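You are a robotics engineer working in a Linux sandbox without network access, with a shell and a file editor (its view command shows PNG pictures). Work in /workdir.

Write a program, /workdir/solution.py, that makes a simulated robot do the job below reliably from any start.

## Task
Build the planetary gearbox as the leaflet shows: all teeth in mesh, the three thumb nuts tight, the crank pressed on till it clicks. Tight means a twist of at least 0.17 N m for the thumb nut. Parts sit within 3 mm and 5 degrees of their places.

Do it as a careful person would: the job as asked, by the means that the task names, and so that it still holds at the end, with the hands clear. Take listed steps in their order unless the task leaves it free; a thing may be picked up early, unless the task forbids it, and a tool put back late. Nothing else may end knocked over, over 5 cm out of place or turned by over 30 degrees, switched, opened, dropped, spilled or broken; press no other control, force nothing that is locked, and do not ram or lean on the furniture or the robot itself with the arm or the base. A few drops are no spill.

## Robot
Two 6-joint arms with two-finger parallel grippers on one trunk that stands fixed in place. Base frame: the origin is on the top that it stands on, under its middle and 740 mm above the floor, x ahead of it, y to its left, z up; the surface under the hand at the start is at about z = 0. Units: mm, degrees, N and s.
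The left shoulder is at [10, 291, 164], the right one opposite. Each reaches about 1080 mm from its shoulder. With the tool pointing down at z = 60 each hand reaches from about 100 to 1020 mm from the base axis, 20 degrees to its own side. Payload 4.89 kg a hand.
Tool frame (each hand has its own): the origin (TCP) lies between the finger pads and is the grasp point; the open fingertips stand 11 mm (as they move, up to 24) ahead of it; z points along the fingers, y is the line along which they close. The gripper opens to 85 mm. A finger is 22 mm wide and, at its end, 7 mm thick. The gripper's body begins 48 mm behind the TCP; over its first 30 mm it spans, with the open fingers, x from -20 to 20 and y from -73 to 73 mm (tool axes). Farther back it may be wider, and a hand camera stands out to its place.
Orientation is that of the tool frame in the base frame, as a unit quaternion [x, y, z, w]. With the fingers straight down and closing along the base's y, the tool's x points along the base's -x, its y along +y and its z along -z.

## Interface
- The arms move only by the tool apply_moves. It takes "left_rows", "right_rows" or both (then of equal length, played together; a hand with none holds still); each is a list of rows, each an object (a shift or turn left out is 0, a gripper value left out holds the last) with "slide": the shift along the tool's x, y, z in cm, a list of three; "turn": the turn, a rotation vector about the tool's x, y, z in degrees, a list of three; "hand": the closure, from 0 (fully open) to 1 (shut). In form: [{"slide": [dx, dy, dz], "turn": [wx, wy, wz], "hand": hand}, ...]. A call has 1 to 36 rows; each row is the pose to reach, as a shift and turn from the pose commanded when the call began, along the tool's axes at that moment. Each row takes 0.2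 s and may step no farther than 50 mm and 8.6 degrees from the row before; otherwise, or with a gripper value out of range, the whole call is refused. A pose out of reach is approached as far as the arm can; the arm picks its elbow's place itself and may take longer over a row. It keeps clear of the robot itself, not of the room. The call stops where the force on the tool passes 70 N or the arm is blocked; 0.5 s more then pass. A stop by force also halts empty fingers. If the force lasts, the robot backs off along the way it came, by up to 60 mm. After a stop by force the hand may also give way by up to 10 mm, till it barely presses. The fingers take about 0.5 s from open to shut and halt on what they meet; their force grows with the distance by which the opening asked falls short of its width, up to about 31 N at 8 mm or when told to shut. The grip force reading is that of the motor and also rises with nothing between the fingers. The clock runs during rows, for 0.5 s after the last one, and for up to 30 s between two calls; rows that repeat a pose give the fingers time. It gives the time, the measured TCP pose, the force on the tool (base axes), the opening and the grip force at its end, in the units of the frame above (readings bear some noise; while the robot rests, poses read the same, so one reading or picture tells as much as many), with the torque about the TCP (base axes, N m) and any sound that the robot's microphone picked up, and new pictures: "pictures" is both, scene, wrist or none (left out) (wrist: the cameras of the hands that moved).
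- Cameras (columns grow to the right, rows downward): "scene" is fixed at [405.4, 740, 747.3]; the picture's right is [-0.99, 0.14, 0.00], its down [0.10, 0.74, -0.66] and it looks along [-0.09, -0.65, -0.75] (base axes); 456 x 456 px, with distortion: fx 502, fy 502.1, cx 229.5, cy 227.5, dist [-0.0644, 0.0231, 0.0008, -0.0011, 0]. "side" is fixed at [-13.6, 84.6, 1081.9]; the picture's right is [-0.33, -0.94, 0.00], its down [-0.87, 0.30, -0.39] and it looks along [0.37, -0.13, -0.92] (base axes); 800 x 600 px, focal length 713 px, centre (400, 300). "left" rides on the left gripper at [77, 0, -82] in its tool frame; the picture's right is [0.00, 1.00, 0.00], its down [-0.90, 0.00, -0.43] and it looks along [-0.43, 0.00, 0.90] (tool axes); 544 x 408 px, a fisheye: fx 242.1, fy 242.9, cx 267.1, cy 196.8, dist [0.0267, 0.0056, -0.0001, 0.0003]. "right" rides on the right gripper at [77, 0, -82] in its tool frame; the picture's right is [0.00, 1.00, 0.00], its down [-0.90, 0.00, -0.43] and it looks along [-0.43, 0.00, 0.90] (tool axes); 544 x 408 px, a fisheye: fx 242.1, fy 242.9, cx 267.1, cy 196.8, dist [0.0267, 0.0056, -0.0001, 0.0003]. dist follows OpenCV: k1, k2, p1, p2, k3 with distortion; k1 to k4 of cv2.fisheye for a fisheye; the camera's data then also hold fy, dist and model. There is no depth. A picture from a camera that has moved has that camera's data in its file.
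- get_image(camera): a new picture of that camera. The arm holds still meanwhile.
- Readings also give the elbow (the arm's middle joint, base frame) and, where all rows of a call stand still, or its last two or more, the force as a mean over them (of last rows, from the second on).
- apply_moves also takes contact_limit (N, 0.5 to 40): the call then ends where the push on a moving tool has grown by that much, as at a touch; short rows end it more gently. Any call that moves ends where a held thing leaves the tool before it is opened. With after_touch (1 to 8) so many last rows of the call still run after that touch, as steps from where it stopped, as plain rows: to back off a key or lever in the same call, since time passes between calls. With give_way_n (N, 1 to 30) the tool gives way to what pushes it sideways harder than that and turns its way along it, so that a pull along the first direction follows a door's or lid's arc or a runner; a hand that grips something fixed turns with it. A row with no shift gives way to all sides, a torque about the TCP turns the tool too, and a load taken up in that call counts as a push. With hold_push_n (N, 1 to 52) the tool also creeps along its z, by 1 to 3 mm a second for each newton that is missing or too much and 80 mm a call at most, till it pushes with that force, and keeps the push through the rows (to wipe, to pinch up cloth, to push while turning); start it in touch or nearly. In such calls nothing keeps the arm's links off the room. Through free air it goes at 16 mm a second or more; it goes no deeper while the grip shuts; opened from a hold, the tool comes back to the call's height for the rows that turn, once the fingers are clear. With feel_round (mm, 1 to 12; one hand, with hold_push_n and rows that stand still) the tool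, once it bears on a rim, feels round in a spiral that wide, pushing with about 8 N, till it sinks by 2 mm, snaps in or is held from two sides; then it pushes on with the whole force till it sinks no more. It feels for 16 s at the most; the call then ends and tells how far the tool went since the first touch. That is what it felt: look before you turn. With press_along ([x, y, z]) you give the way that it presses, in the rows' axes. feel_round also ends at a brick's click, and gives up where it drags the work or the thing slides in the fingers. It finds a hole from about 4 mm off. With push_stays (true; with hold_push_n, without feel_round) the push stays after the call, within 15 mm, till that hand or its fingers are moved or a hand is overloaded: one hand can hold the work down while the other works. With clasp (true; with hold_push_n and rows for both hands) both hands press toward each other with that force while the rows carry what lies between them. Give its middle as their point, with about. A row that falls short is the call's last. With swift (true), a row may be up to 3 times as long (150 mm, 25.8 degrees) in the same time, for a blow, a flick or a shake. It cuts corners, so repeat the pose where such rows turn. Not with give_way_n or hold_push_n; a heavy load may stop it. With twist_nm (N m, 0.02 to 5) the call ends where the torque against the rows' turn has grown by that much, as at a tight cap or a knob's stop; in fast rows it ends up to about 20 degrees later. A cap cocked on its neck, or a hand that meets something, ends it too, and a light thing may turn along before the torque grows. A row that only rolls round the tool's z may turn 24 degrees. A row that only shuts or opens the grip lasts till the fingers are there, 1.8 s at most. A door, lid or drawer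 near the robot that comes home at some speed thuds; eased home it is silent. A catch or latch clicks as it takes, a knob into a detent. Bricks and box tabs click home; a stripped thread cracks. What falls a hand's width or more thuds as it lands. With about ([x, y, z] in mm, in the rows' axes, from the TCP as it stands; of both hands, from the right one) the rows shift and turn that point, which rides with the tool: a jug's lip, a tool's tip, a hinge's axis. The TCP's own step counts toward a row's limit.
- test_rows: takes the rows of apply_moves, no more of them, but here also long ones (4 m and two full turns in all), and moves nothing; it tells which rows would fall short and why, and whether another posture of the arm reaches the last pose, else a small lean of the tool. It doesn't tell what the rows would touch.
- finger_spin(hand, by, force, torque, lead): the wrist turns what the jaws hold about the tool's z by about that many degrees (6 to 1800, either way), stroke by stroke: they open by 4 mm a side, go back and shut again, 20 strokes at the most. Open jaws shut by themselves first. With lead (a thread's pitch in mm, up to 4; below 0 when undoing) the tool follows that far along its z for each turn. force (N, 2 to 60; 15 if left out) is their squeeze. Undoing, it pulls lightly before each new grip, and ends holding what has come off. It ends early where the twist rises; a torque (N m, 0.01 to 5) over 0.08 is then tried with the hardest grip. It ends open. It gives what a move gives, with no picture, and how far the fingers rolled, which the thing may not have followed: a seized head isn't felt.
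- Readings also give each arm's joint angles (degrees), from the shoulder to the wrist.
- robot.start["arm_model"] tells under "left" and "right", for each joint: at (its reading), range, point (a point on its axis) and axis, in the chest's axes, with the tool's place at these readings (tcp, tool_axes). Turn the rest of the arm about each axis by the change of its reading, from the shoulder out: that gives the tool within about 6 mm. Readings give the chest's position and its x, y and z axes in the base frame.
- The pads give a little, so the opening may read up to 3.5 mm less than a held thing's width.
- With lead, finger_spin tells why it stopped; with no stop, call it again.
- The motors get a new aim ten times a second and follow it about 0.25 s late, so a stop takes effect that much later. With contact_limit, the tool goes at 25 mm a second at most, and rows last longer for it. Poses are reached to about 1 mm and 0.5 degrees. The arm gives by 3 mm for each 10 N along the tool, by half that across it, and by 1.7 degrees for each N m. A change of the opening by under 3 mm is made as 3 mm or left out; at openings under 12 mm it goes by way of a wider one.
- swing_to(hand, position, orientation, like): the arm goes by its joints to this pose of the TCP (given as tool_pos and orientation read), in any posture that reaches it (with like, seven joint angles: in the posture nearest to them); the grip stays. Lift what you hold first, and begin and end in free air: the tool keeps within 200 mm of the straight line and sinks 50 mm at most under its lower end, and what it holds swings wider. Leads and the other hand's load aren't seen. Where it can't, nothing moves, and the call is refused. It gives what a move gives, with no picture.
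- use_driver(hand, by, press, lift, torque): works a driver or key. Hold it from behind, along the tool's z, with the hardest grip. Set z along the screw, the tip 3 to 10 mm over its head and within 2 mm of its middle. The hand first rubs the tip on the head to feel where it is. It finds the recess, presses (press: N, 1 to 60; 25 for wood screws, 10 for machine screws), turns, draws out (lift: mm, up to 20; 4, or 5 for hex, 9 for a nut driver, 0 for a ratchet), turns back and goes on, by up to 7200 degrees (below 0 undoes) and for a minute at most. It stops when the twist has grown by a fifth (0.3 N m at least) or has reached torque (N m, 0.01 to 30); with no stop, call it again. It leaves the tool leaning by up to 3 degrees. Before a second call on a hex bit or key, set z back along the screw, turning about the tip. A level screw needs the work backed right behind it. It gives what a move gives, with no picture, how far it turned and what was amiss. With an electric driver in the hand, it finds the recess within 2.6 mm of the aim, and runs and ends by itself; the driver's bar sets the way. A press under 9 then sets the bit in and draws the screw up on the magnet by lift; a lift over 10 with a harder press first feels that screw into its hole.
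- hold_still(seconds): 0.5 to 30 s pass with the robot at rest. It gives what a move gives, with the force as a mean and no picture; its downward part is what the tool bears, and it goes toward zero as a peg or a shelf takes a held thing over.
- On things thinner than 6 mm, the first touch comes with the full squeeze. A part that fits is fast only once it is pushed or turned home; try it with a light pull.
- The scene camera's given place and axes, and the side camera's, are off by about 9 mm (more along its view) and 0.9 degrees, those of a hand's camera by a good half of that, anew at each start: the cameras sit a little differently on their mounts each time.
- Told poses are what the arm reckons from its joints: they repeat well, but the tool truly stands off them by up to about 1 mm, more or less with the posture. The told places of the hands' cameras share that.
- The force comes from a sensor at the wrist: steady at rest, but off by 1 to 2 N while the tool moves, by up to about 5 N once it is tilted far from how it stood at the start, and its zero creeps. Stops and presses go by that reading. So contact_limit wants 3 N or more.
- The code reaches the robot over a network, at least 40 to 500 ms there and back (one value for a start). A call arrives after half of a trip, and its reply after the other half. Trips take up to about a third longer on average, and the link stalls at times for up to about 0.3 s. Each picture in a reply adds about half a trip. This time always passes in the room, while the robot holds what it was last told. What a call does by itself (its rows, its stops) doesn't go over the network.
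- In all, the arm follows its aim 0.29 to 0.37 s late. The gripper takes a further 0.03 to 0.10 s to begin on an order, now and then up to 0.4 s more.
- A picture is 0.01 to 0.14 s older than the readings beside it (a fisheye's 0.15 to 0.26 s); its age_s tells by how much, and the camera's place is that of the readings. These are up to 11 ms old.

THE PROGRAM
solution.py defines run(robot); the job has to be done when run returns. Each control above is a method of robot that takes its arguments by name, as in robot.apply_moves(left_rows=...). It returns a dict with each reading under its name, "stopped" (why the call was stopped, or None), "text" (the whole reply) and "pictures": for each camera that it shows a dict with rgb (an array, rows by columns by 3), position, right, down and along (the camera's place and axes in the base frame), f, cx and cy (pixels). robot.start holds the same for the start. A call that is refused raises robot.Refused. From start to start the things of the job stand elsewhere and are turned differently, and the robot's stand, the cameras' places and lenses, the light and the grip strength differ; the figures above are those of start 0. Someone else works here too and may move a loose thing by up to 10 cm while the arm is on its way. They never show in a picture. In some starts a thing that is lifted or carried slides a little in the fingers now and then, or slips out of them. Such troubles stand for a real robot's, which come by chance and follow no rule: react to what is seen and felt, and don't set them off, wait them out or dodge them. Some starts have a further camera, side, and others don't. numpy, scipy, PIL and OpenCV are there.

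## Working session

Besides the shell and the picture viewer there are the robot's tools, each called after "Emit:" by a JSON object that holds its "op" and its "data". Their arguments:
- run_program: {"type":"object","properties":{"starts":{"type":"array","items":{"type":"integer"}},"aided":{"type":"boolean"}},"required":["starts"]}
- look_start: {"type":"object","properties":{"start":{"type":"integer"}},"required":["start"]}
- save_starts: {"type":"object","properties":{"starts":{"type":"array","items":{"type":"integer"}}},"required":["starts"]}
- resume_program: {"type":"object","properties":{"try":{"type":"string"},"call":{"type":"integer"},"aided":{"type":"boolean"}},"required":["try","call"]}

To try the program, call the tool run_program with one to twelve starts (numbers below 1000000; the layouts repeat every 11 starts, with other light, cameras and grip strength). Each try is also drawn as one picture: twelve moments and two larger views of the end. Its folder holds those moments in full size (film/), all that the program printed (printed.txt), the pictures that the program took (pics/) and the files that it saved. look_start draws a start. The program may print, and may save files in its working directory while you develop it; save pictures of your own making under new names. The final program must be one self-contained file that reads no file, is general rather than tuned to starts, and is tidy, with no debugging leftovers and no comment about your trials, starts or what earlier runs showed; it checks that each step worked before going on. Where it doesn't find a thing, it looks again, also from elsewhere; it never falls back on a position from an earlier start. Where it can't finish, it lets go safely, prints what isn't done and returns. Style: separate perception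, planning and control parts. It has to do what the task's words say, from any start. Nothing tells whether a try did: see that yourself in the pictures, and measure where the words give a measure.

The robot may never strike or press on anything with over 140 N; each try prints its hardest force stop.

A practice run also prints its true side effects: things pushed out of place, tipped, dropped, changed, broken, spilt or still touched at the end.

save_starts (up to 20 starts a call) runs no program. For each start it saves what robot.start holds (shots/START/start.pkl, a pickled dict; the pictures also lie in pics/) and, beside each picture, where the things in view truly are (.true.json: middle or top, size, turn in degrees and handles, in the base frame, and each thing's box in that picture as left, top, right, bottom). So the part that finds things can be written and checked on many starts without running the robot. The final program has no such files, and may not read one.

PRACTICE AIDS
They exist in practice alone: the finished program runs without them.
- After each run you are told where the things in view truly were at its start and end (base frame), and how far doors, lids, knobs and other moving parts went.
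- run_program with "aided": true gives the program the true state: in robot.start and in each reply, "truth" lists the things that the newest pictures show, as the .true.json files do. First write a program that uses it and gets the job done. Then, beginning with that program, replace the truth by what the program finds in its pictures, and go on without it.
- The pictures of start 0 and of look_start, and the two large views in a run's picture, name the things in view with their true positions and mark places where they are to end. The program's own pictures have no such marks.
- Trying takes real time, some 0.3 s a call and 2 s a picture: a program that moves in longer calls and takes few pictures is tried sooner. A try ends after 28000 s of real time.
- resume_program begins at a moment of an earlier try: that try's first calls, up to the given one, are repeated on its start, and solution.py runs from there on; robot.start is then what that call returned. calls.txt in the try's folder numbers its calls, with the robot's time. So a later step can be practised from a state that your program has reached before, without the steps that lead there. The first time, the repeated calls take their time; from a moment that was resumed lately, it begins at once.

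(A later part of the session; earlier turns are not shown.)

Emit:
{"op": "run_program", "data": {"starts": [163,164,165,166,167,168,169,170,171,172,173]}}

```text
start 163: the program ran to its end; ended at 1491 s after 593 calls; force stops 0; side effects: none; picture: runs/027_start163/film.png
truly, at the start (base frame, mm): gearbox base middle [278.0, -46.0, 29.0], turned 165.0 degrees; ring gear middle [375.0, 218.0, 10.0], turned 84.0 degrees; planet carrier middle [72.0, 113.0, 14.0], turned -92.0 degrees; planet gear middle [560.0, 214.0, 12.0], turned 147.0 degrees; planet gear middle [452.0, 43.0, 12.0], turned -157.0 degrees; planet gear middle [468.0, 431.0, 12.0], turned 29.0 degrees; sun gear middle [213.0, 246.0, 26.0], turned -85.0 degrees; spacer middle [105.0, -118.0, 8.0], turned 13.0 degrees; spacer middle [226.0, -338.0, 8.0], turned 45.0 degrees; spacer middle [453.0, -147.0, 8.0], turned 0.0 degrees; bearing bridge middle [434.0, -409.0, 7.0], turned 178.0 degrees; thumb nut middle [177.0, -406.0, 7.0], turned -92.0 degrees; thumb nut middle [272.0, -190.0, 7.0], turned 95.0 degrees; thumb nut middle [220.0, -215.0, 7.0], turned -77.0 degrees; crank middle [306.0, -298.0, 10.0], turned -62.0 degrees; gearbox leaflet middle [611.0, -48.0, 133.0], turned -95.0 degrees
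truly, at the end (base frame, mm): gearbox base middle [277.0, -41.0, 29.0], turned 158.0 degrees; ring gear middle [273.0, -36.0, 20.0], turned 38.0 degrees; planet carrier middle [269.0, -43.0, 24.0], turned -82.0 degrees; planet gear middle [299.0, -70.0, 30.0], turned 158.0 degrees; planet gear middle [291.0, -8.0, 30.0], turned -172.0 degrees; planet gear middle [242.0, -46.0, 30.0], turned 38.0 degrees; sun gear middle [278.0, -41.0, 44.0], turned -98.0 degrees; spacer middle [251.0, -105.0, 37.0], turned 11.0 degrees; spacer middle [235.0, 14.0, 37.0], turned 73.0 degrees; spacer middle [346.0, -32.0, 37.0], turned 1.0 degrees; bearing bridge middle [271.0, -57.0, 52.0], turned 158.0 degrees; thumb nut middle [235.0, 13.0, 56.0], turned -78.0 degrees; thumb nut middle [252.0, -105.0, 56.0], turned 151.0 degrees; thumb nut middle [346.0, -31.0, 56.0], turned -97.0 degrees; crank middle [295.0, -43.0, 78.0], turned -8.0 degrees
The gearbox is built.
calls 593 real 1392 cpu 222

start 164: the program ran to its end; ended at 600 s after 338 calls; force stops 0; side effects: gb bridge is still touched; picture: runs/027_start164/film.png
truly, at the start (base frame, mm): gearbox base middle [245.0, -60.0, 29.0], turned 0.0 degrees; ring gear middle [181.0, 174.0, 10.0], turned 74.0 degrees; planet carrier middle [502.0, 414.0, 14.0], turned 119.0 degrees; planet gear middle [403.0, -90.0, 12.0], turned 169.0 degrees; planet gear middle [419.0, 136.0, 12.0], turned -122.0 degrees; planet gear middle [395.0, 330.0, 12.0], turned 26.0 degrees; sun gear middle [318.0, 319.0, 26.0], turned 125.0 degrees; spacer middle [404.0, 2.0, 8.0], turned -87.0 degrees; spacer middle [193.0, -356.0, 8.0], turned 127.0 degrees; spacer middle [281.0, -255.0, 8.0], turned -144.0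 degrees; bearing bridge middle [421.0, -250.0, 7.0], turned -99.0 degrees; thumb nut middle [498.0, -130.0, 7.0], turned -134.0 degrees; thumb nut middle [244.0, -346.0, 7.0], turned 9.0 degrees; thumb nut middle [419.0, -366.0, 7.0], turned -13.0 degrees; crank middle [97.0, -283.0, 10.0], turned -48.0 degrees; gearbox leaflet middle [634.0, -30.0, 133.0], turned -90.0 degrees
truly, at the end (base frame, mm): gearbox base middle [241.0, -57.0, 29.0], turned 1.0 degrees; ring gear middle [235.0, -60.0, 20.0], turned 121.0 degrees; planet carrier middle [233.0, -52.0, 24.0], turned -119.0 degrees; planet gear middle [272.0, -38.0, 30.0], turned -180.0 degrees; planet gear middle [209.0, -39.0, 30.0], turned -121.0 degrees; planet gear middle [242.0, -93.0, 30.0], turned 30.0 degrees; sun gear middle [241.0, -57.0, 44.0], turned 109.0 degrees; spacer middle [301.0, -91.0, 38.0], turned -87.0 degrees; spacer middle [240.0, 13.0, 38.0], turned 124.0 degrees; spacer middle [182.0, -92.0, 38.0], turned -145.0 degrees; bearing bridge middle [301.0, -109.0, 106.0], turned -117.0 degrees; thumb nut middle [498.0, -130.0, 7.0], turned -134.0 degrees; thumb nut middle [244.0, -346.0, 7.0], turned 9.0 degrees; thumb nut middle [419.0, -366.0, 7.0], turned -13.0 degrees; crank middle [97.0, -283.0, 10.0], turned -48.0 degrees; gearbox leaflet middle [634.0, -30.0, 133.0], turned -90.0 degrees
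Setback: the planet carrier is not where it was.
Setback: the bearing bridge has slid in the fingers.
Traceback (most recent call last):
  File "solution.py", line 2321, in build
    if not self.advance():
           ~~~~~~~~~~~~^^
  File "solution.py", line 2291, in advance
    self.work_on(STEPS[self.progress[0]])
    ~~~~~~~~~~~~^^^^^^^^^^^^^^^^^^^^^^^^^
  File "solution.py", line 2213, in work_on
    self.mount(plan) if plan.mounts else self.put_down()
    ~~~~~~~~~~^^^^^^
  File "solution.py", line 2193, in mount
    part = Thing(self.load.kind, self.lower(self.line_up(plan)), mounted=True)
                                            ~~~~~~~~~~~~^^^^^^
  File "solution.py", line 2134, in line_up
    self.check_load(views[0])
    ~~~~~~~~~~~~~~~^^^^^^^^^^
  File "solution.py", line 2106, in check_load
    raise Setback(f'the {load.kind.name} has slid in the fingers')
<run_path>.Setback: the bearing bridge has slid in the fingers

During handling of the above exception, another exception occurred:

Traceback (most recent call last):
  File "solution.py", line 2405, in run
    _main(_REC)
    ~~~~~^^^^^^
  File "solution.py", line 2349, in run
    if job.build():
       ~~~~~~~~~^^
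  File "solution.py", line 2325, in build
    note('SETBACK', setback, checkpoint(self), '' if isinstance(setback, Setback) else _tb.format_exc())
                             ~~~~~~~~~~^^^^^^
  File "solution.py", line 2418, in checkpoint
    load=None if L is None else (L.arm.hand, L.kind.name, L.place, (L.grip.tool, L.grip.width, L.grip.cost, L.grip.play), L.pose, L.seen),
                                                          ^^^^^^^
AttributeError: 'Load' object has no attribute 'place'. Did you mean: 'places'?

calls 338 real 527 cpu 83

start 165: the program ran to its end; ended at 250 s after 148 calls; force stops 0; side effects: gb planet1 is still touched; picture: runs/027_start165/film.png
truly, at the start (base frame, mm): gearbox base middle [270.0, -40.0, 29.0], turned -129.0 degrees; ring gear middle [228.0, 211.0, 10.0], turned -87.0 degrees; planet carrier middle [278.0, 391.0, 14.0], turned 121.0 degrees; planet gear middle [364.0, 120.0, 12.0], turned 125.0 degrees; planet gear middle [458.0, -52.0, 12.0], turned 120.0 degrees; planet gear middle [425.0, 222.0, 12.0], turned -76.0 degrees; sun gear middle [483.0, 331.0, 26.0], turned 122.0 degrees; spacer middle [277.0, -308.0, 8.0], turned -152.0 degrees; spacer middle [439.0, -453.0, 8.0], turned -97.0 degrees; spacer middle [230.0, -285.0, 8.0], turned -114.0 degrees; bearing bridge middle [374.0, -323.0, 7.0], turned 96.0 degrees; thumb nut middle [457.0, 53.0, 7.0], turned 112.0 degrees; thumb nut middle [235.0, -406.0, 7.0], turned 118.0 degrees; thumb nut middle [453.0, -155.0, 7.0], turned -26.0 degrees; crank middle [197.0, -214.0, 10.0], turned -153.0 degrees; gearbox leaflet middle [624.0, -52.0, 133.0], turned -86.0 degrees
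truly, at the end (base frame, mm): gearbox base middle [270.0, -40.0, 29.0], turned -129.0 degrees; ring gear middle [276.0, -45.0, 20.0], turned -129.0 degrees; planet carrier middle [279.0, -37.0, 24.0], turned 111.0 degrees; planet gear middle [278.0, -85.0, 78.0], turned 104.0 degrees; planet gear middle [458.0, -52.0, 12.0], turned 120.0 degrees; planet gear middle [425.0, 222.0, 12.0], turned -76.0 degrees; sun gear middle [483.0, 331.0, 26.0], turned 122.0 degrees; spacer middle [277.0, -308.0, 8.0], turned -152.0 degrees; spacer middle [439.0, -453.0, 8.0], turned -97.0 degrees; spacer middle [230.0, -285.0, 8.0], turned -114.0 degrees; bearing bridge middle [374.0, -323.0, 7.0], turned 96.0 degrees; thumb nut middle [457.0, 53.0, 7.0], turned 112.0 degrees; thumb nut middle [235.0, -406.0, 7.0], turned 118.0 degrees; thumb nut middle [453.0, -155.0, 7.0], turned -26.0 degrees; crank middle [197.0, -214.0, 10.0], turned -153.0 degrees; gearbox leaflet middle [624.0, -52.0, 133.0], turned -86.0 degrees
Setback: the planet gear has slid in the fingers.
Traceback (most recent call last):
  File "solution.py", line 2321, in build
    if not self.advance():
           ~~~~~~~~~~~~^^
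  File "solution.py", line 2291, in advance
    self.work_on(STEPS[self.progress[0]])
    ~~~~~~~~~~~~^^^^^^^^^^^^^^^^^^^^^^^^^
  File "solution.py", line 2213, in work_on
    self.mount(plan) if plan.mounts else self.put_down()
    ~~~~~~~~~~^^^^^^
  File "solution.py", line 2193, in mount
    part = Thing(self.load.kind, self.lower(self.line_up(plan)), mounted=True)
                                            ~~~~~~~~~~~~^^^^^^
  File "solution.py", line 2134, in line_up
    self.check_load(views[0])
    ~~~~~~~~~~~~~~~^^^^^^^^^^
  File "solution.py", line 2106, in check_load
    raise Setback(f'the {load.kind.name} has slid in the fingers')
<run_path>.Setback: the planet gear has slid in the fingers

During handling of the above exception, another exception occurred:

Traceback (most recent call last):
  File "solution.py", line 2405, in run
    _main(_REC)
    ~~~~~^^^^^^
  File "solution.py", line 2349, in run
    if job.build():
       ~~~~~~~~~^^
  File "solution.py", line 2325, in build
    note('SETBACK', setback, checkpoint(self), '' if isinstance(setback, Setback) else _tb.format_exc())
                             ~~~~~~~~~~^^^^^^
  File "solution.py", line 2418, in checkpoint
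    load=None if L is None else (L.arm.hand, L.kind.name, L.place, (L.grip.tool, L.grip.width, L.grip.cost, L.grip.play), L.pose, L.seen),
                                                          ^^^^^^^
AttributeError: 'Load' object has no attribute 'place'. Did you mean: 'places'?

calls 148 real 232 cpu 44

start 166: the program ran to its end; ended at 1430 s after 549 calls; force stops 0; side effects: none; picture: runs/027_start166/film.png
truly, at the start (base frame, mm): gearbox base middle [297.0, 93.0, 29.0], turned -81.0 degrees; ring gear middle [318.0, 296.0, 10.0], turned -87.0 degrees; planet carrier middle [259.0, 439.0, 14.0], turned -177.0 degrees; planet gear middle [443.0, 202.0, 12.0], turned -74.0 degrees; planet gear middle [397.0, 573.0, 12.0], turned -151.0 degrees; planet gear middle [474.0, 449.0, 12.0], turned -26.0 degrees; sun gear middle [97.0, 139.0, 26.0], turned -119.0 degrees; spacer middle [168.0, 9.0, 8.0], turned -35.0 degrees; spacer middle [193.0, -33.0, 8.0], turned -40.0 degrees; spacer middle [205.0, -280.0, 8.0], turned -159.0 degrees; bearing bridge middle [395.0, -122.0, 7.0], turned 23.0 degrees; thumb nut middle [241.0, -171.0, 7.0], turned 52.0 degrees; thumb nut middle [349.0, -310.0, 7.0], turned -73.0 degrees; thumb nut middle [464.0, 138.0, 7.0], turned -150.0 degrees; crank middle [380.0, -391.0, 10.0], turned 157.0 degrees; gearbox leaflet middle [634.0, 70.0, 133.0], turned -90.0 degrees
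truly, at the end (base frame, mm): gearbox base middle [296.0, 93.0, 29.0], turned -80.0 degrees; ring gear middle [303.0, 94.0, 20.0], turned -80.0 degrees; planet carrier middle [300.0, 101.0, 24.0], turned 159.0 degrees; planet gear middle [309.0, 126.0, 30.0], turned -80.0 degrees; planet gear middle [261.0, 87.0, 30.0], turned -170.0 degrees; planet gear middle [319.0, 65.0, 30.0], turned -49.0 degrees; sun gear middle [297.0, 93.0, 44.0], turned -125.0 degrees; spacer middle [272.0, 28.0, 37.0], turned -38.0 degrees; spacer middle [252.0, 145.0, 37.0], turned -43.0 degrees; spacer middle [365.0, 105.0, 37.0], turned -129.0 degrees; bearing bridge middle [286.0, 106.0, 52.0], turned 40.0 degrees; thumb nut middle [272.0, 28.0, 56.0], turned 80.0 degrees; thumb nut middle [252.0, 146.0, 56.0], turned 47.0 degrees; thumb nut middle [364.0, 105.0, 56.0], turned -172.0 degrees; crank middle [306.0, 107.0, 78.0], turned 55.0 degrees
Setback: the planet gear is not where it was.
The gearbox is built.
calls 549 real 1269 cpu 170

start 167: the program ran to its end; ended at 1379 s after 563 calls; force stops 0; side effects: none; picture: runs/027_start167/film.png
truly, at the start (base frame, mm): gearbox base middle [286.0, 29.0, 29.0], turned 96.0 degrees; ring gear middle [229.0, 219.0, 10.0], turned 94.0 degrees; planet carrier middle [395.0, 258.0, 14.0], turned 64.0 degrees; planet gear middle [239.0, 347.0, 12.0], turned -83.0 degrees; planet gear middle [382.0, -108.0, 12.0], turned -96.0 degrees; planet gear middle [87.0, 159.0, 12.0], turned 147.0 degrees; sun gear middle [360.0, 459.0, 26.0], turned -45.0 degrees; spacer middle [334.0, -128.0, 8.0], turned 94.0 degrees; spacer middle [432.0, 37.0, 8.0], turned 136.0 degrees; spacer middle [228.0, -397.0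, 8.0], turned -13.0 degrees; bearing bridge middle [306.0, -238.0, 7.0], turned 89.0 degrees; thumb nut middle [123.0, -194.0, 7.0], turned -144.0 degrees; thumb nut middle [441.0, 136.0, 7.0], turned -61.0 degrees; thumb nut middle [152.0, 16.0, 7.0], turned -47.0 degrees; crank middle [452.0, -340.0, 10.0], turned -29.0 degrees; gearbox leaflet middle [594.0, -2.0, 133.0], turned -90.0 degrees
truly, at the end (base frame, mm): gearbox base middle [289.0, 34.0, 29.0], turned 86.0 degrees; ring gear middle [282.0, 34.0, 20.0], turned 86.0 degrees; planet carrier middle [298.0, 33.0, 24.0], turned 86.0 degrees; planet gear middle [269.0, 5.0, 30.0], turned -92.0 degrees; planet gear middle [325.0, 31.0, 30.0], turned -94.0 degrees; planet gear middle [274.0, 66.0, 30.0], turned 148.0 degrees; sun gear middle [289.0, 34.0, 44.0], turned -52.0 degrees; spacer middle [220.0, 39.0, 37.0], turned 85.0 degrees; spacer middle [320.0, -28.0, 37.0], turned 128.0 degrees; spacer middle [328.0, 91.0, 37.0], turned 8.0 degrees; bearing bridge middle [272.0, 35.0, 52.0], turned 86.0 degrees; thumb nut middle [319.0, -28.0, 56.0], turned -88.0 degrees; thumb nut middle [328.0, 92.0, 56.0], turned -100.0 degrees; thumb nut middle [220.0, 39.0, 56.0], turned 34.0 degrees; crank middle [300.0, 21.0, 78.0], turned -52.0 degrees
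The gearbox is built.
calls 563 real 1317 cpu 179

start 168: the program ran to its end; ended at 1582 s after 571 calls; force stops 0; side effects: none; picture: runs/027_start168/film.png
truly, at the start (base frame, mm): gearbox base middle [315.0, -33.0, 29.0], turned -89.0 degrees; ring gear middle [137.0, 168.0, 10.0], turned 164.0 degrees; planet carrier middle [222.0, 475.0, 14.0], turned 86.0 degrees; planet gear middle [406.0, 149.0, 12.0], turned 2.0 degrees; planet gear middle [451.0, 79.0, 12.0], turned 80.0 degrees; planet gear middle [322.0, 253.0, 12.0], turned 174.0 degrees; sun gear middle [245.0, 322.0, 26.0], turned -156.0 degrees; spacer middle [473.0, -400.0, 8.0], turned -125.0 degrees; spacer middle [187.0, -13.0, 8.0], turned 15.0 degrees; spacer middle [464.0, -102.0, 8.0], turned -171.0 degrees; bearing bridge middle [380.0, -289.0, 7.0], turned -4.0 degrees; thumb nut middle [237.0, -280.0, 7.0], turned -30.0 degrees; thumb nut middle [104.0, -214.0, 7.0], turned -133.0 degrees; thumb nut middle [176.0, -157.0, 7.0], turned 162.0 degrees; crank middle [259.0, -421.0, 10.0], turned 150.0 degrees; gearbox leaflet middle [614.0, -36.0, 133.0], turned -90.0 degrees
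truly, at the end (base frame, mm): gearbox base middle [314.0, -35.0, 29.0], turned -90.0 degrees; ring gear middle [311.0, -41.0, 20.0], turned 151.0 degrees; planet carrier middle [318.0, -43.0, 24.0], turned 30.0 degrees; planet gear middle [278.0, -35.0, 30.0], turned 3.0 degrees; planet gear middle [332.0, -4.0, 30.0], turned 92.0 degrees; planet gear middle [332.0, -66.0, 30.0], turned -177.0 degrees; sun gear middle [314.0, -35.0, 44.0], turned -168.0 degrees; spacer middle [280.0, -96.0, 37.0], turned -127.0 degrees; spacer middle [279.0, 24.0, 37.0], turned 12.0 degrees; spacer middle [383.0, -35.0, 37.0], turned -167.0 degrees; bearing bridge middle [305.0, -20.0, 52.0], turned 30.0 degrees; thumb nut middle [383.0, -35.0, 56.0], turned 14.0 degrees; thumb nut middle [279.0, 24.0, 56.0], turned -84.0 degrees; thumb nut middle [280.0, -95.0, 56.0], turned 133.0 degrees; crank middle [331.0, -31.0, 78.0], turned 13.0 degrees
The gearbox is built.
calls 571 real 1396 cpu 211

start 169: the program ran to its end; ended at 146 s after 80 calls; force stops 0; side effects: none; picture: runs/027_start169/film.png
truly, at the start (base frame, mm): gearbox base middle [207.0, -31.0, 29.0], turned 177.0 degrees; ring gear middle [94.0, 180.0, 10.0], turned -42.0 degrees; planet carrier middle [182.0, 520.0, 14.0], turned -103.0 degrees; planet gear middle [375.0, -86.0, 12.0], turned 158.0 degrees; planet gear middle [385.0, 118.0, 12.0], turned -60.0 degrees; planet gear middle [490.0, 498.0, 12.0], turned -35.0 degrees; sun gear middle [200.0, 382.0, 26.0], turned -93.0 degrees; spacer middle [400.0, -28.0, 8.0], turned -3.0 degrees; spacer middle [421.0, -190.0, 8.0], turned -180.0 degrees; spacer middle [366.0, -253.0, 8.0], turned -128.0 degrees; bearing bridge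 middle [343.0, -357.0, 7.0], turned -92.0 degrees; thumb nut middle [216.0, -334.0, 7.0], turned 98.0 degrees; thumb nut middle [302.0, -154.0, 7.0], turned 158.0 degrees; thumb nut middle [195.0, -268.0, 7.0], turned -162.0 degrees; crank middle [294.0, -237.0, 10.0], turned -93.0 degrees; gearbox leaflet middle [571.0, 73.0, 133.0], turned -93.0 degrees
truly, at the end (base frame, mm): gearbox base middle [207.0, -31.0, 29.0], turned 177.0 degrees; ring gear middle [285.0, -5.0, 18.0], turned -67.0 degrees; planet carrier middle [182.0, 520.0, 14.0], turned -103.0 degrees; planet gear middle [375.0, -86.0, 12.0], turned 158.0 degrees; planet gear middle [385.0, 118.0, 12.0], turned -60.0 degrees; planet gear middle [490.0, 498.0, 12.0], turned -35.0 degrees; sun gear middle [200.0, 382.0, 26.0], turned -93.0 degrees; spacer middle [400.0, -28.0, 8.0], turned -3.0 degrees; spacer middle [421.0, -190.0, 8.0], turned -180.0 degrees; spacer middle [366.0, -253.0, 8.0], turned -128.0 degrees; bearing bridge middle [343.0, -357.0, 7.0], turned -92.0 degrees; thumb nut middle [216.0, -334.0, 7.0], turned 98.0 degrees; thumb nut middle [302.0, -154.0, 7.0], turned 158.0 degrees; thumb nut middle [195.0, -268.0, 7.0], turned -162.0 degrees; crank middle [294.0, -237.0, 10.0], turned -93.0 degrees; gearbox leaflet middle [571.0, 73.0, 133.0], turned -93.0 degrees
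Setback: a part slipped out of the left hand.
Traceback (most recent call last):
  File "solution.py", line 2321, in build
    if not self.advance():
           ~~~~~~~~~~~~^^
  File "solution.py", line 2291, in advance
    self.work_on(STEPS[self.progress[0]])
    ~~~~~~~~~~~~^^^^^^^^^^^^^^^^^^^^^^^^^
  File "solution.py", line 2213, in work_on
    self.mount(plan) if plan.mounts else self.put_down()
    ~~~~~~~~~~^^^^^^
  File "solution.py", line 2193, in mount
    part = Thing(self.load.kind, self.lower(self.line_up(plan)), mounted=True)
                                            ~~~~~~~~~~~~^^^^^^
  File "solution.py", line 2133, in line_up
    views = [self.look_at(arm, sight, tool_yaw(load.tool_for(seat())), 165.0)]
             ~~~~~~~~~~~~^^^^^^^^^^^^^^^^^^^^^^^^^^^^^^^^^^^^^^^^^^^^^^^^^^^^
  File "solution.py", line 1898, in look_at
    arm.travel(path)
    ~~~~~~~~~~^^^^^^
  File "solution.py", line 1722, in travel
    if not self.follow(path + path[-1:] * 2, None if opening is None else 1.0 - opening / 85.0):
           ~~~~~~~~~~~^^^^^^^^^^^^^^^^^^^^^^^^^^^^^^^^^^^^^^^^^^^^^^^^^^^^^^^^^^^^^^^^^^^^^^^^^
  File "solution.py", line 1706, in follow
    self._halt(poses)
    ~~~~~~~~~~^^^^^^^
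  File "solution.py", line 1718, in _halt
    raise Setback(f'a part slipped out of the {self.hand} hand')
<run_path>.Setback: a part slipped out of the left hand

During handling of the above exception, another exception occurred:

Traceback (most recent call last):
  File "solution.py", line 2405, in run
    _main(_REC)
    ~~~~~^^^^^^
  File "solution.py", line 2349, in run
    if job.build():
       ~~~~~~~~~^^
  File "solution.py", line 2325, in build
    note('SETBACK', setback, checkpoint(self), '' if isinstance(setback, Setback) else _tb.format_exc())
                             ~~~~~~~~~~^^^^^^
  File "solution.py", line 2418, in checkpoint
    load=None if L is None else (L.arm.hand, L.kind.name, L.place, (L.grip.tool, L.grip.width, L.grip.cost, L.grip.play), L.pose, L.seen),
                                                          ^^^^^^^
AttributeError: 'Load' object has no attribute 'place'. Did you mean: 'places'?

calls 80 real 114 cpu 17

start 170: the program ran to its end; ended at 1390 s after 584 calls; force stops 0; side effects: none; picture: runs/027_start170/film.png
truly, at the start (base frame, mm): gearbox base middle [386.0, -71.0, 29.0], turned 122.0 degrees; ring gear middle [351.0, 331.0, 10.0], turned -91.0 degrees; planet carrier middle [103.0, 177.0, 14.0], turned -132.0 degrees; planet gear middle [464.0, 391.0, 12.0], turned 165.0 degrees; planet gear middle [468.0, 205.0, 12.0], turned -173.0 degrees; planet gear middle [221.0, 463.0, 12.0], turned 58.0 degrees; sun gear middle [411.0, 134.0, 26.0], turned -35.0 degrees; spacer middle [195.0, -263.0, 8.0], turned 12.0 degrees; spacer middle [249.0, 222.0, 8.0], turned 19.0 degrees; spacer middle [250.0, -191.0, 8.0], turned -93.0 degrees; bearing bridge middle [404.0, -318.0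, 7.0], turned -79.0 degrees; thumb nut middle [227.0, -55.0, 7.0], turned -50.0 degrees; thumb nut middle [160.0, -28.0, 7.0], turned -167.0 degrees; thumb nut middle [234.0, 113.0, 7.0], turned 171.0 degrees; crank middle [140.0, -207.0, 10.0], turned 28.0 degrees; gearbox leaflet middle [634.0, 70.0, 133.0], turned -90.0 degrees
truly, at the end (base frame, mm): gearbox base middle [388.0, -75.0, 29.0], turned 121.0 degrees; ring gear middle [394.0, -79.0, 20.0], turned -119.0 degrees; planet carrier middle [380.0, -71.0, 24.0], turned -118.0 degrees; planet gear middle [356.0, -58.0, 30.0], turned 151.0 degrees; planet gear middle [418.0, -56.0, 30.0], turned -179.0 degrees; planet gear middle [389.0, -111.0, 30.0], turned 60.0 degrees; sun gear middle [388.0, -75.0, 44.0], turned -72.0 degrees; spacer middle [449.0, -109.0, 37.0], turned 11.0 degrees; spacer middle [387.0, -6.0, 37.0], turned 22.0 degrees; spacer middle [329.0, -111.0, 37.0], turned -94.0 degrees; bearing bridge middle [403.0, -83.0, 52.0], turned -119.0 degrees; thumb nut middle [329.0, -110.0, 56.0], turned 8.0 degrees; thumb nut middle [388.0, -6.0, 56.0], turned 168.0 degrees; thumb nut middle [448.0, -109.0, 56.0], turned 149.0 degrees; crank middle [405.0, -70.0, 78.0], turned 18.0 degrees
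The gearbox is built.
calls 584 real 1337 cpu 192

start 171: the program ran to its end; ended at 184 s after 107 calls; force stops 0; side effects: gb carrier is still touched; picture: runs/027_start171/film.png
truly, at the start (base frame, mm): gearbox base middle [276.0, 0.0, 29.0], turned -79.0 degrees; ring gear middle [329.0, 190.0, 10.0], turned -91.0 degrees; planet carrier middle [543.0, 327.0, 14.0], turned -92.0 degrees; planet gear middle [447.0, 141.0, 12.0], turned 99.0 degrees; planet gear middle [490.0, 408.0, 12.0], turned 177.0 degrees; planet gear middle [206.0, 167.0, 12.0], turned 3.0 degrees; sun gear middle [139.0, 118.0, 26.0], turned 171.0 degrees; spacer middle [429.0, -234.0, 8.0], turned -4.0 degrees; spacer middle [244.0, -127.0, 8.0], turned 141.0 degrees; spacer middle [120.0, -139.0, 8.0], turned -7.0 degrees; bearing bridge middle [381.0, -357.0, 7.0], turned -72.0 degrees; thumb nut middle [313.0, -169.0, 7.0], turned -113.0 degrees; thumb nut middle [449.0, -45.0, 7.0], turned -118.0 degrees; thumb nut middle [401.0, -140.0, 7.0], turned 125.0 degrees; crank middle [245.0, -285.0, 10.0], turned -121.0 degrees; gearbox leaflet middle [616.0, 10.0, 133.0], turned -83.0 degrees
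truly, at the end (base frame, mm): gearbox base middle [275.0, 3.0, 29.0], turned -78.0 degrees; ring gear middle [282.0, 4.0, 20.0], turned -78.0 degrees; planet carrier middle [266.0, 1.0, 94.0], turned -78.0 degrees; planet gear middle [447.0, 141.0, 12.0], turned 99.0 degrees; planet gear middle [490.0, 408.0, 12.0], turned 177.0 degrees; planet gear middle [206.0, 167.0, 12.0], turned 3.0 degrees; sun gear middle [139.0, 118.0, 26.0], turned 171.0 degrees; spacer middle [429.0, -234.0, 8.0], turned -4.0 degrees; spacer middle [244.0, -127.0, 8.0], turned 141.0 degrees; spacer middle [120.0, -139.0, 8.0], turned -7.0 degrees; bearing bridge middle [381.0, -357.0, 7.0], turned -72.0 degrees; thumb nut middle [313.0, -169.0, 7.0], turned -113.0 degrees; thumb nut middle [449.0, -45.0, 7.0], turned -118.0 degrees; thumb nut middle [401.0, -140.0, 7.0], turned 125.0 degrees; crank middle [245.0, -285.0, 10.0], turned -121.0 degrees; gearbox leaflet middle [616.0, 10.0, 133.0], turned -83.0 degrees
Setback: the planet carrier has slid in the fingers.
Traceback (most recent call last):
  File "solution.py", line 2321, in build
    if not self.advance():
           ~~~~~~~~~~~~^^
  File "solution.py", line 2291, in advance
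    self.work_on(STEPS[self.progress[0]])
    ~~~~~~~~~~~~^^^^^^^^^^^^^^^^^^^^^^^^^
  File "solution.py", line 2213, in work_on
    self.mount(plan) if plan.mounts else self.put_down()
    ~~~~~~~~~~^^^^^^
  File "solution.py", line 2193, in mount
    part = Thing(self.load.kind, self.lower(self.line_up(plan)), mounted=True)
                                            ~~~~~~~~~~~~^^^^^^
  File "solution.py", line 2138, in line_up
    self.check_load(views[1])
    ~~~~~~~~~~~~~~~^^^^^^^^^^
  File "solution.py", line 2106, in check_load
    raise Setback(f'the {load.kind.name} has slid in the fingers')
<run_path>.Setback: the planet carrier has slid in the fingers

During handling of the above exception, another exception occurred:

Traceback (most recent call last):
  File "solution.py", line 2405, in run
    _main(_REC)
    ~~~~~^^^^^^
  File "solution.py", line 2349, in run
    if job.build():
       ~~~~~~~~~^^
  File "solution.py", line 2325, in build
    note('SETBACK', setback, checkpoint(self), '' if isinstance(setback, Setback) else _tb.format_exc())
                             ~~~~~~~~~~^^^^^^
  File "solution.py", line 2418, in checkpoint
    load=None if L is None else (L.arm.hand, L.kind.name, L.place, (L.grip.tool, L.grip.width, L.grip.cost, L.grip.play), L.pose, L.seen),
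                                                          ^^^^^^^
AttributeError: 'Load' object has no attribute 'place'. Did you mean: 'places'?

calls 107 real 159 cpu 23

start 172: the program ran to its end; ended at 1415 s after 567 calls; force stops 0; side effects: none; picture: runs/027_start172/film.png
truly, at the start (base frame, mm): gearbox base middle [225.0, -78.0, 29.0], turned 25.0 degrees; ring gear middle [372.0, 151.0, 10.0], turned -88.0 degrees; planet carrier middle [551.0, 256.0, 14.0], turned 153.0 degrees; planet gear middle [505.0, 367.0, 12.0], turned 150.0 degrees; planet gear middle [386.0, -117.0, 12.0], turned 95.0 degrees; planet gear middle [359.0, 294.0, 12.0], turned -78.0 degrees; sun gear middle [201.0, 250.0, 26.0], turned 30.0 degrees; spacer middle [348.0, -300.0, 8.0], turned 71.0 degrees; spacer middle [228.0, -330.0, 8.0], turned -178.0 degrees; spacer middle [220.0, -385.0, 8.0], turned 20.0 degrees; bearing bridge middle [437.0, -422.0, 7.0], turned 123.0 degrees; thumb nut middle [438.0, -235.0, 7.0], turned 154.0 degrees; thumb nut middle [388.0, -36.0, 7.0], turned -105.0 degrees; thumb nut middle [292.0, -402.0, 7.0], turned 51.0 degrees; crank middle [178.0, -294.0, 10.0], turned 93.0 degrees; gearbox leaflet middle [640.0, -109.0, 133.0], turned -90.0 degrees
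truly, at the end (base frame, mm): gearbox base middle [222.0, -80.0, 29.0], turned 24.0 degrees; ring gear middle [229.0, -80.0, 20.0], turned -95.0 degrees; planet carrier middle [228.0, -72.0, 24.0], turned 145.0 degrees; planet gear middle [187.0, -76.0, 30.0], turned 143.0 degrees; planet gear middle [238.0, -112.0, 30.0], turned 84.0 degrees; planet gear middle [243.0, -50.0, 30.0], turned -96.0 degrees; sun gear middle [222.0, -79.0, 44.0], turned 42.0 degrees; spacer middle [291.0, -86.0, 37.0], turned 71.0 degrees; spacer middle [182.0, -135.0, 37.0], turned -179.0 degrees; spacer middle [194.0, -16.0, 37.0], turned 23.0 degrees; bearing bridge middle [212.0, -93.0, 52.0], turned 144.0 degrees; thumb nut middle [181.0, -135.0, 56.0], turned 122.0 degrees; thumb nut middle [291.0, -87.0, 56.0], turned -75.0 degrees; thumb nut middle [194.0, -16.0, 56.0], turned 135.0 degrees; crank middle [235.0, -68.0, 78.0], turned 43.0 degrees
The gearbox is built.
calls 567 real 1330 cpu 207

start 173: the program ran to its end; ended at 1435 s after 591 calls; force stops 0; side effects: none; picture: runs/027_start173/film.png
truly, at the start (base frame, mm): gearbox base middle [187.0, 119.0, 29.0], turned -88.0 degrees; ring gear middle [392.0, 294.0, 10.0], turned -75.0 degrees; planet carrier middle [205.0, 545.0, 14.0], turned 133.0 degrees; planet gear middle [439.0, 52.0, 12.0], turned 41.0 degrees; planet gear middle [449.0, 478.0, 12.0], turned -171.0 degrees; planet gear middle [326.0, 461.0, 12.0], turned 98.0 degrees; sun gear middle [260.0, 338.0, 26.0], turned -138.0 degrees; spacer middle [411.0, -87.0, 8.0], turned -14.0 degrees; spacer middle [302.0, 13.0, 8.0], turned 68.0 degrees; spacer middle [155.0, -38.0, 8.0], turned -28.0 degrees; bearing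 bridge middle [161.0, -145.0, 7.0], turned 91.0 degrees; thumb nut middle [379.0, -302.0, 7.0], turned -18.0 degrees; thumb nut middle [331.0, -192.0, 7.0], turned -106.0 degrees; thumb nut middle [305.0, -271.0, 7.0], turned 13.0 degrees; crank middle [351.0, -58.0, 10.0], turned 15.0 degrees; gearbox leaflet middle [629.0, 43.0, 133.0], turned -91.0 degrees
truly, at the end (base frame, mm): gearbox base middle [186.0, 118.0, 29.0], turned -91.0 degrees; ring gear middle [193.0, 118.0, 20.0], turned -91.0 degrees; planet carrier middle [191.0, 126.0, 24.0], turned 150.0 degrees; planet gear middle [204.0, 87.0, 30.0], turned 28.0 degrees; planet gear middle [151.0, 118.0, 30.0], turned 178.0 degrees; planet gear middle [204.0, 149.0, 30.0], turned 88.0 degrees; sun gear middle [186.0, 118.0, 44.0], turned -132.0 degrees; spacer middle [152.0, 178.0, 37.0], turned -19.0 degrees; spacer middle [255.0, 117.0, 37.0], turned 65.0 degrees; spacer middle [150.0, 58.0, 37.0], turned -34.0 degrees; bearing bridge middle [177.0, 102.0, 52.0], turned 149.0 degrees; thumb nut middle [153.0, 178.0, 56.0], turned -49.0 degrees; thumb nut middle [150.0, 59.0, 56.0], turned -134.0 degrees; thumb nut middle [255.0, 117.0, 56.0], turned 39.0 degrees; crank middle [198.0, 131.0, 78.0], turned 48.0 degrees
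Setback: the crank is not where it was.
The gearbox is built.
calls 591 real 1368 cpu 199
```

```bash
cd /workdir; cat dev/tail.py; grep -n "\.place\b\|Load(" dev/*.py dev/off/*.py dev/x/*.py | grep -v sighting | head -20
```

```text
# ---------------- DEV ONLY ----------------
import pickle as _pk, time as _time, traceback as _tb, os as _os
np.set_printoptions(suppress=True, precision=2, linewidth=170)
def show(T): return f'{T[:3,3].round(2)} yaw {yaw_of(T):.2f} tilt {tilt_of(T):.2f}'
def _pack(r):
    r = dict(r)
    if r.get('pictures'):
        r['pictures'] = {k: {**p, 'rgb': cv2.imencode('.png', np.asarray(p['rgb']), [cv2.IMWRITE_PNG_COMPRESSION, 1])[1]} for k, p in r['pictures'].items()}
    return r
class _Recorder:
    def __init__(s, robot):
        s._r = robot; s.start = robot.start; s.Refused = robot.Refused; s.log = []; s.trace = open('trace.txt', 'w')
    def __getattr__(s, name):
        if name.startswith('_'): raise AttributeError(name)
        def call(**kw):
            try:
                r = getattr(s._r, name)(**kw)
            except s.Refused as e:
                s.log.append((name, kw, {'refused': str(e)})); print(len(s.log), name, 'REFUSED', e, file=s.trace); raise
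            s.log.append((name, kw, _pack(r)))
            h = kw.get('hand') or kw.get('camera') or ('left' if 'left_rows' in kw else 'right')
            opts = {k: (len(v) if k.endswith('_rows') else v) for k, v in kw.items()}
            line_ = f'{len(s.log)} {name} {opts}'
            if h + '_tool_pos' in r and name != 'test_rows':
                line_ += f" t={r['clock']} p={r[h+'_tool_pos']} F={r[h+'_contact_force']} M={r[h+'_wrist_torque']} w={r[h+'_grip_width']} g={r[h+'_gripper_force']}"
            notes = [l for l in r.get('text', '').split('\n') if l and l != r.get('stopped') and 'joints allow' not in l and not l.startswith(('left_', 'right_', 'clock', 'chest'))]
            print(line_, ('STOP ' + str(r['stopped'])) if r.get('stopped') else '', ' | '.join(notes)[:400] if name != 'get_image' else '', file=s.trace, flush=True)
            return r
        return call
_REC = None
def note(*a):
    if _REC is not None and hasattr(_REC, 'trace'): print('   #', *a, file=_REC.trace, flush=True)
    else: print('   #', *a)
_main = run
class _TimeUp(BaseException): pass
def _watch(tid, done, limit=float(_os.environ.get('WATCH', 5000))):
    import ctypes
    t0 = _time.time(); n = -1; last = t0
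    while not done.wait(2.0):
        now = _time.time()
        if len(_REC.log) != n: n = len(_REC.log); last = now
        if now - t0 > limit or now - last > 400:
            ctypes.pythonapi.PyThreadState_SetAsyncExc(ctypes.c_ulong(tid), ctypes.py_object(_TimeUp))
            if not done.wait(120): _os._exit(3)
def run(robot):
    global _REC
    import threading
    _REC = _Recorder(robot); t0 = _time.time(); done = threading.Event()
    threading.Thread(target=_watch, args=(threading.get_ident(), done), daemon=True).start()
    try:
        _main(_REC)
    except (Exception, _TimeUp):
        print(_tb.format_exc()); note(_tb.format_exc())
    finally:
        done.set()
        _pk.dump((_pack(robot.start), _REC.log), open('rec.pkl', 'wb'))
        print('calls', len(_REC.log), 'real', round(_time.time() - t0), 'cpu', round(_time.process_time()))
def checkpoint(job):
    if job.scene is None: return ''
    n = len(getattr(_REC, 'log', [])) + _OFFSET; L = job.load
    d = dict(leaflet=job.scene.leaflet, base=job.scene.base, parts=[(p.kind.name, p.pose, p.mounted, p.fast, p.doubtful) for p in job.scene.parts],
             arms={h: {k: v for k, v in vars(a).items() if k not in ('robot', 'reply', 'chain', 'mount')} for h, a in job.arms.items()},
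             mounts={h: (a.mount.told, a.mount.offset, a.mount.correction) for h, a in job.arms.items()}, n=n,
             load=None if L is None else (L.arm.hand, L.kind.name, L.place, (L.grip.tool, L.grip.width, L.grip.cost, L.grip.play), L.pose, L.seen),
             extra={k: v for k, v in vars(job).items() if k not in ('arms', 'scene', 'load')}, start=_START or {**_REC.start, 'pictures': {}})
    if hasattr(_REC, 'trace'): _pk.dump(d, open(f'ck{n}.pkl', 'wb'))
    return f'checkpoint {n}'
_OFFSET = 0; _START = None
def restore(robot, path):
    global _OFFSET, _START
    d = _pk.load(open(path, 'rb')); _OFFSET = d['n']; _START = {**d['start'], 'pictures': {}}
    job = Job.__new__(Job); job.arms = {}; job.load = job.lost_at = None; job.calibrated = True; job.setbacks = Counter(); job.rounds = Counter(); job.dead_ends = defaultdict(list); vars(job).update(d.get('extra', {}))
    KK = {k.name: k for k in LOOSE_KINDS}
    for h in HANDS:
        a = job.arms[h] = Arm.__new__(Arm); vars(a).update(d['arms'][h]); a.robot = robot; a.mount = Mount(*d['mounts'][h])
        a.chain = Chain(d['start']['arm_model'][h], np.array(d['start']['chest position']))
    job.scene = Scene(np.eye(4)); job.scene.leaflet = d['leaflet']; job.scene.base = d['base']
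    job.scene.parts = [Thing(KK[n], *r) for n, *r in d['parts']]
    if d.get('load'):
        h, n, p, g, lp, ls = d['load']; job.load = Load(job.arms[h], KK[n], Grip(*g), lp, ls, p)
    return job
dev/tail.py:66:             load=None if L is None else (L.arm.hand, L.kind.name, L.place, (L.grip.tool, L.grip.width, L.grip.cost, L.grip.play), L.pose, L.seen),
dev/tail.py:82:        h, n, p, g, lp, ls = d['load']; job.load = Load(job.arms[h], KK[n], Grip(*g), lp, ls, p)
dev/off/ck.py:12:        h,n,p,g,lp,ls=d['load']; job.load=Load(job.arms[h],K[n],Grip(*g),lp,ls,p)
```

```bash
cd /workdir; sed -i 's/L.kind.name, L.place, /L.kind.name, L.places, /' dev/tail.py; sed -i 's/lp, ls, p)$/lp, ls, p if isinstance(p, list) else [p])/' dev/tail.py; sed -i 's/lp,ls,p)$/lp,ls,p if isinstance(p,list) else [p])/' dev/off/ck.py; ls runs | grep ^024; cat dev/x/drop.py; cat dev/load.py; cat dev/off/ck.py; for d in runs/024*; do echo $d; tail -3 $d/printed.txt | cut -c1-200; done
```

```text
watchdog in dev/tail.py done (2100 s total, 400 s without call)
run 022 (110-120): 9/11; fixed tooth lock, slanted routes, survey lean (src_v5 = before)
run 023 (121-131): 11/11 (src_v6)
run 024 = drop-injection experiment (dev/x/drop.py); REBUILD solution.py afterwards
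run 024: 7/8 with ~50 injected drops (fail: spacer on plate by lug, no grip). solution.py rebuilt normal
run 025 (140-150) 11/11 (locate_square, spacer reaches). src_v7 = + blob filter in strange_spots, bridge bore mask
024_start132
024_start133
024_start134
024_start135
024_start136
024_start137
024_start138
024_start139
def run(robot):
    """Practice only: lets parts fall while they are carried, to try the recovery."""
    rng = np.random.default_rng(int(abs(np.asarray(robot.start['pictures']['left']['rgb'], float).sum())))
    job = Job(robot)
    todo = {k for k in range(14) if rng.random() < DROP_SHARE.get(STEPS[k], 0.34)}
    print('drops at', sorted(todo))
    original = Arm.travel

    def travel(arm, path, opening=None):
        load = job.load
        if (load is not None and load.arm is arm and job.progress[0] in todo and len(path) > 4
                and flat_distance(path[-1][:3, 3], arm.aim[:3, 3]) > 50):
            todo.discard(job.progress[0])
            k = int(rng.integers(2, len(path) + 1)); k = min(k, 34)
            rows = arm._rows(path[:k])
            for row in rows[arm.hand + '_rows'][k - 2:]:
                row['hand'] = max(0.0, 1.0 - (load.grip.width + 25.0) / 85.0)
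            arm._read(robot.apply_moves(**rows)); arm.aim = path[k - 1]
            arm.shut()
            where = (arm.tool @ load.pose)[:3, 3]
            print('DROP', job.progress, load.kind.name, where.round(), 'from gearbox', round(flat_distance(where, job.scene.base[:3, 3])))
            note('DROP', load.kind.name, where.round())
            job.setbacks[job.progress] -= 1
            raise Setback('let fall')
        return original(arm, path, opening)
    Arm.travel = travel
    if job.build():
        print('The gearbox is built.')
    else:
        job.give_up()


DROP_SHARE = {RING: 0.5, CARRIER: 0.6, SUN: 0.6, BRIDGE: 0.6, CRANK: 0.7}
import glob,pickle,sys,time
_src=''.join(open(f).read() for f in sorted(glob.glob('/workdir/dev/'+__import__('os').environ.get('SRC','src')+'/*.py')))
open('/tmp/_all.py','w').write(_src)
exec(compile(_src,'/tmp/_all.py','exec'))
import vis
np.set_printoptions(suppress=True,precision=2,linewidth=170)
def overlay(view,things,size=300,pad=14,others=(),reach=2):
    es=[visible_edges(t,view,others,t.kind.creases) for t in things]
    uv=np.vstack([e[1] for e in es]); cr=np.concatenate([e[3] for e in es])
    if not len(uv): return np.zeros((10,10,3),np.uint8)
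    lo=np.maximum(uv.min(0).astype(int)-pad,0); hi=uv.max(0).astype(int)+pad
    sc=size/max(hi-lo)
    rgb=np.clip(view.image*170*(0.6+0.4*view.free[...,None]),0,255).astype(np.uint8)
    im=cv2.resize(rgb[lo[1]:hi[1],lo[0]:hi[0]],None,fx=sc,fy=sc,interpolation=cv2.INTER_CUBIC)
    for p,c in zip((uv-lo+.5)*sc-.5,cr):
        x,y=np.round(p).astype(int)
        if 0<=y<im.shape[0] and 0<=x<im.shape[1]: im[max(y-1,0):y+1,max(x-1,0):x+1]=(255,0,255) if c else (0,255,0)
    return im
def show(T): return f'{T[:3,3].round(2)} yaw {yaw_of(T):.2f} tilt {tilt_of(T):.2f}'
def unpack(r):
    r=dict(r)
    if r.get('pictures'): r['pictures']={k:{**p,'rgb':cv2.imdecode(p['rgb'],1)} for k,p in r['pictures'].items()}
    return r
def load_rec(name):
    s,log=pickle.load(open(glob.glob(f'/workdir/runs/{name}*/rec.pkl')[0] if '_' not in name else f'/workdir/runs/{name}/rec.pkl','rb')); return unpack(s),log
def tool_of(r,h):
    t=pose(r[h+'_tool_pos']); t[:3,:3]=Rotation.from_quat(r[h+'_orientation']).as_matrix(); return t
def ck_views(name,ck):
    d=pickle.load(open(ck,'rb')); M={h:Mount(*d['mounts'][h]) for h in HANDS}; s,log=load_rec(name); last=s; out={}
    for i,(n,kw,r) in enumerate(log,1):
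        if n=='get_image':
            h=kw['camera']; out[i]=(lambda r=r,h=h,last=last: View(unpack(r)['pictures'][h],M[h],tool_of(last,h),last[h+'_grip_width'],np.zeros((0,4))))
        elif 'left_tool_pos' in r: last=r
    return out,d
def rec_views(name):
    """{call number: (hand, View)}"""
    s,log=load_rec(name); M={}; last=s; out={}
    for i,(n,kw,r) in enumerate(log,1):
        if n=='get_image':
            h=kw['camera']; p=unpack(r)['pictures'][h]
            if h not in M:
                T=pose(s[h+'_tool_pos']); T[:3,:3]=Rotation.from_quat(s[h+'_orientation']).as_matrix(); M[h]=Mount(inverse(T)@camera_pose(p))
            else: out[i]=(h,View(p,M[h],tool_of(last,h),last[h+'_grip_width'],np.zeros((0,4))))
        elif 'left_tool_pos' in r: last=r
    return out,M
def note(*a): print('   #',*a)
def rgb(view): return np.clip(view.image*170*(0.6+0.4*view.free[...,None]),0,255).astype(np.uint8)
K={k.name:k for k in LOOSE_KINDS}
def zoom(v,p,w,n=400,gain=150):
    c=v.project(np.array(p,float)); h=w*v.pixels_per_mm(np.array(p,float))/2
    M=np.array([[2*h/n,0,c[0]-h],[0,2*h/n,c[1]-h]])
    return cv2.warpAffine(np.clip(v.image*gain,0,255).astype(np.uint8),M,(n,n),flags=cv2.INTER_CUBIC|cv2.WARP_INVERSE_MAP)
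import sys; sys.path.insert(0,'/workdir/dev')
from load import *
import load
def job_of(path):
    d=pickle.load(open(path,'rb')); job=Job.__new__(Job); job.arms={}; job.load=job.lost_at=None; job.calibrated=True; job.setbacks=Counter(); job.rounds=Counter(); job.dead_ends=defaultdict(list); vars(job).update(d.get('extra',{}))
    for h in HANDS:
        a=job.arms[h]=Arm.__new__(Arm); vars(a).update(d['arms'][h]); a.mount=Mount(*d['mounts'][h])
        a.chain=Chain(d['start']['arm_model'][h],np.array(d['start']['chest position']))
    job.scene=Scene(np.eye(4)); job.scene.leaflet=d['leaflet']; job.scene.base=d['base']
    job.scene.parts=[Thing(K[n],*r) for n,*r in d['parts']]
    if d.get('load'):
        h,n,p,g,lp,ls=d['load']; job.load=Load(job.arms[h],K[n],Grip(*g),lp,ls,p if isinstance(p,list) else [p])
    return job
runs/024_start132
Setback: let fall.
The gearbox is built.
calls 880 real 1658 cpu 246
runs/024_start133
Setback: there is no way to bring the spacer to its seat.
Not done: mount a spacer, mount a spacer, mount a bearing bridge, mount a thumb nut, mount a thumb nut, mount a thumb nut, mount a crank
calls 647 real 963 cpu 253
runs/024_start134
Setback: the crank does not go down onto its seat.
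The gearbox is built.
calls 926 real 1769 cpu 263
runs/024_start135
Setback: let fall.
The gearbox is built.
calls 882 real 1657 cpu 284
runs/024_start136
Setback: the crank does not go down onto its seat.
The gearbox is built.
calls 1188 real 2062 cpu 313
runs/024_start137
Setback: the bearing bridge is not where it was.
The gearbox is built.
calls 971 real 1832 cpu 279
runs/024_start138
Setback: let fall.
The gearbox is built.
calls 946 real 1787 cpu 275
runs/024_start139
Setback: let fall.
The gearbox is built.
calls 847 real 1731 cpu 272
```

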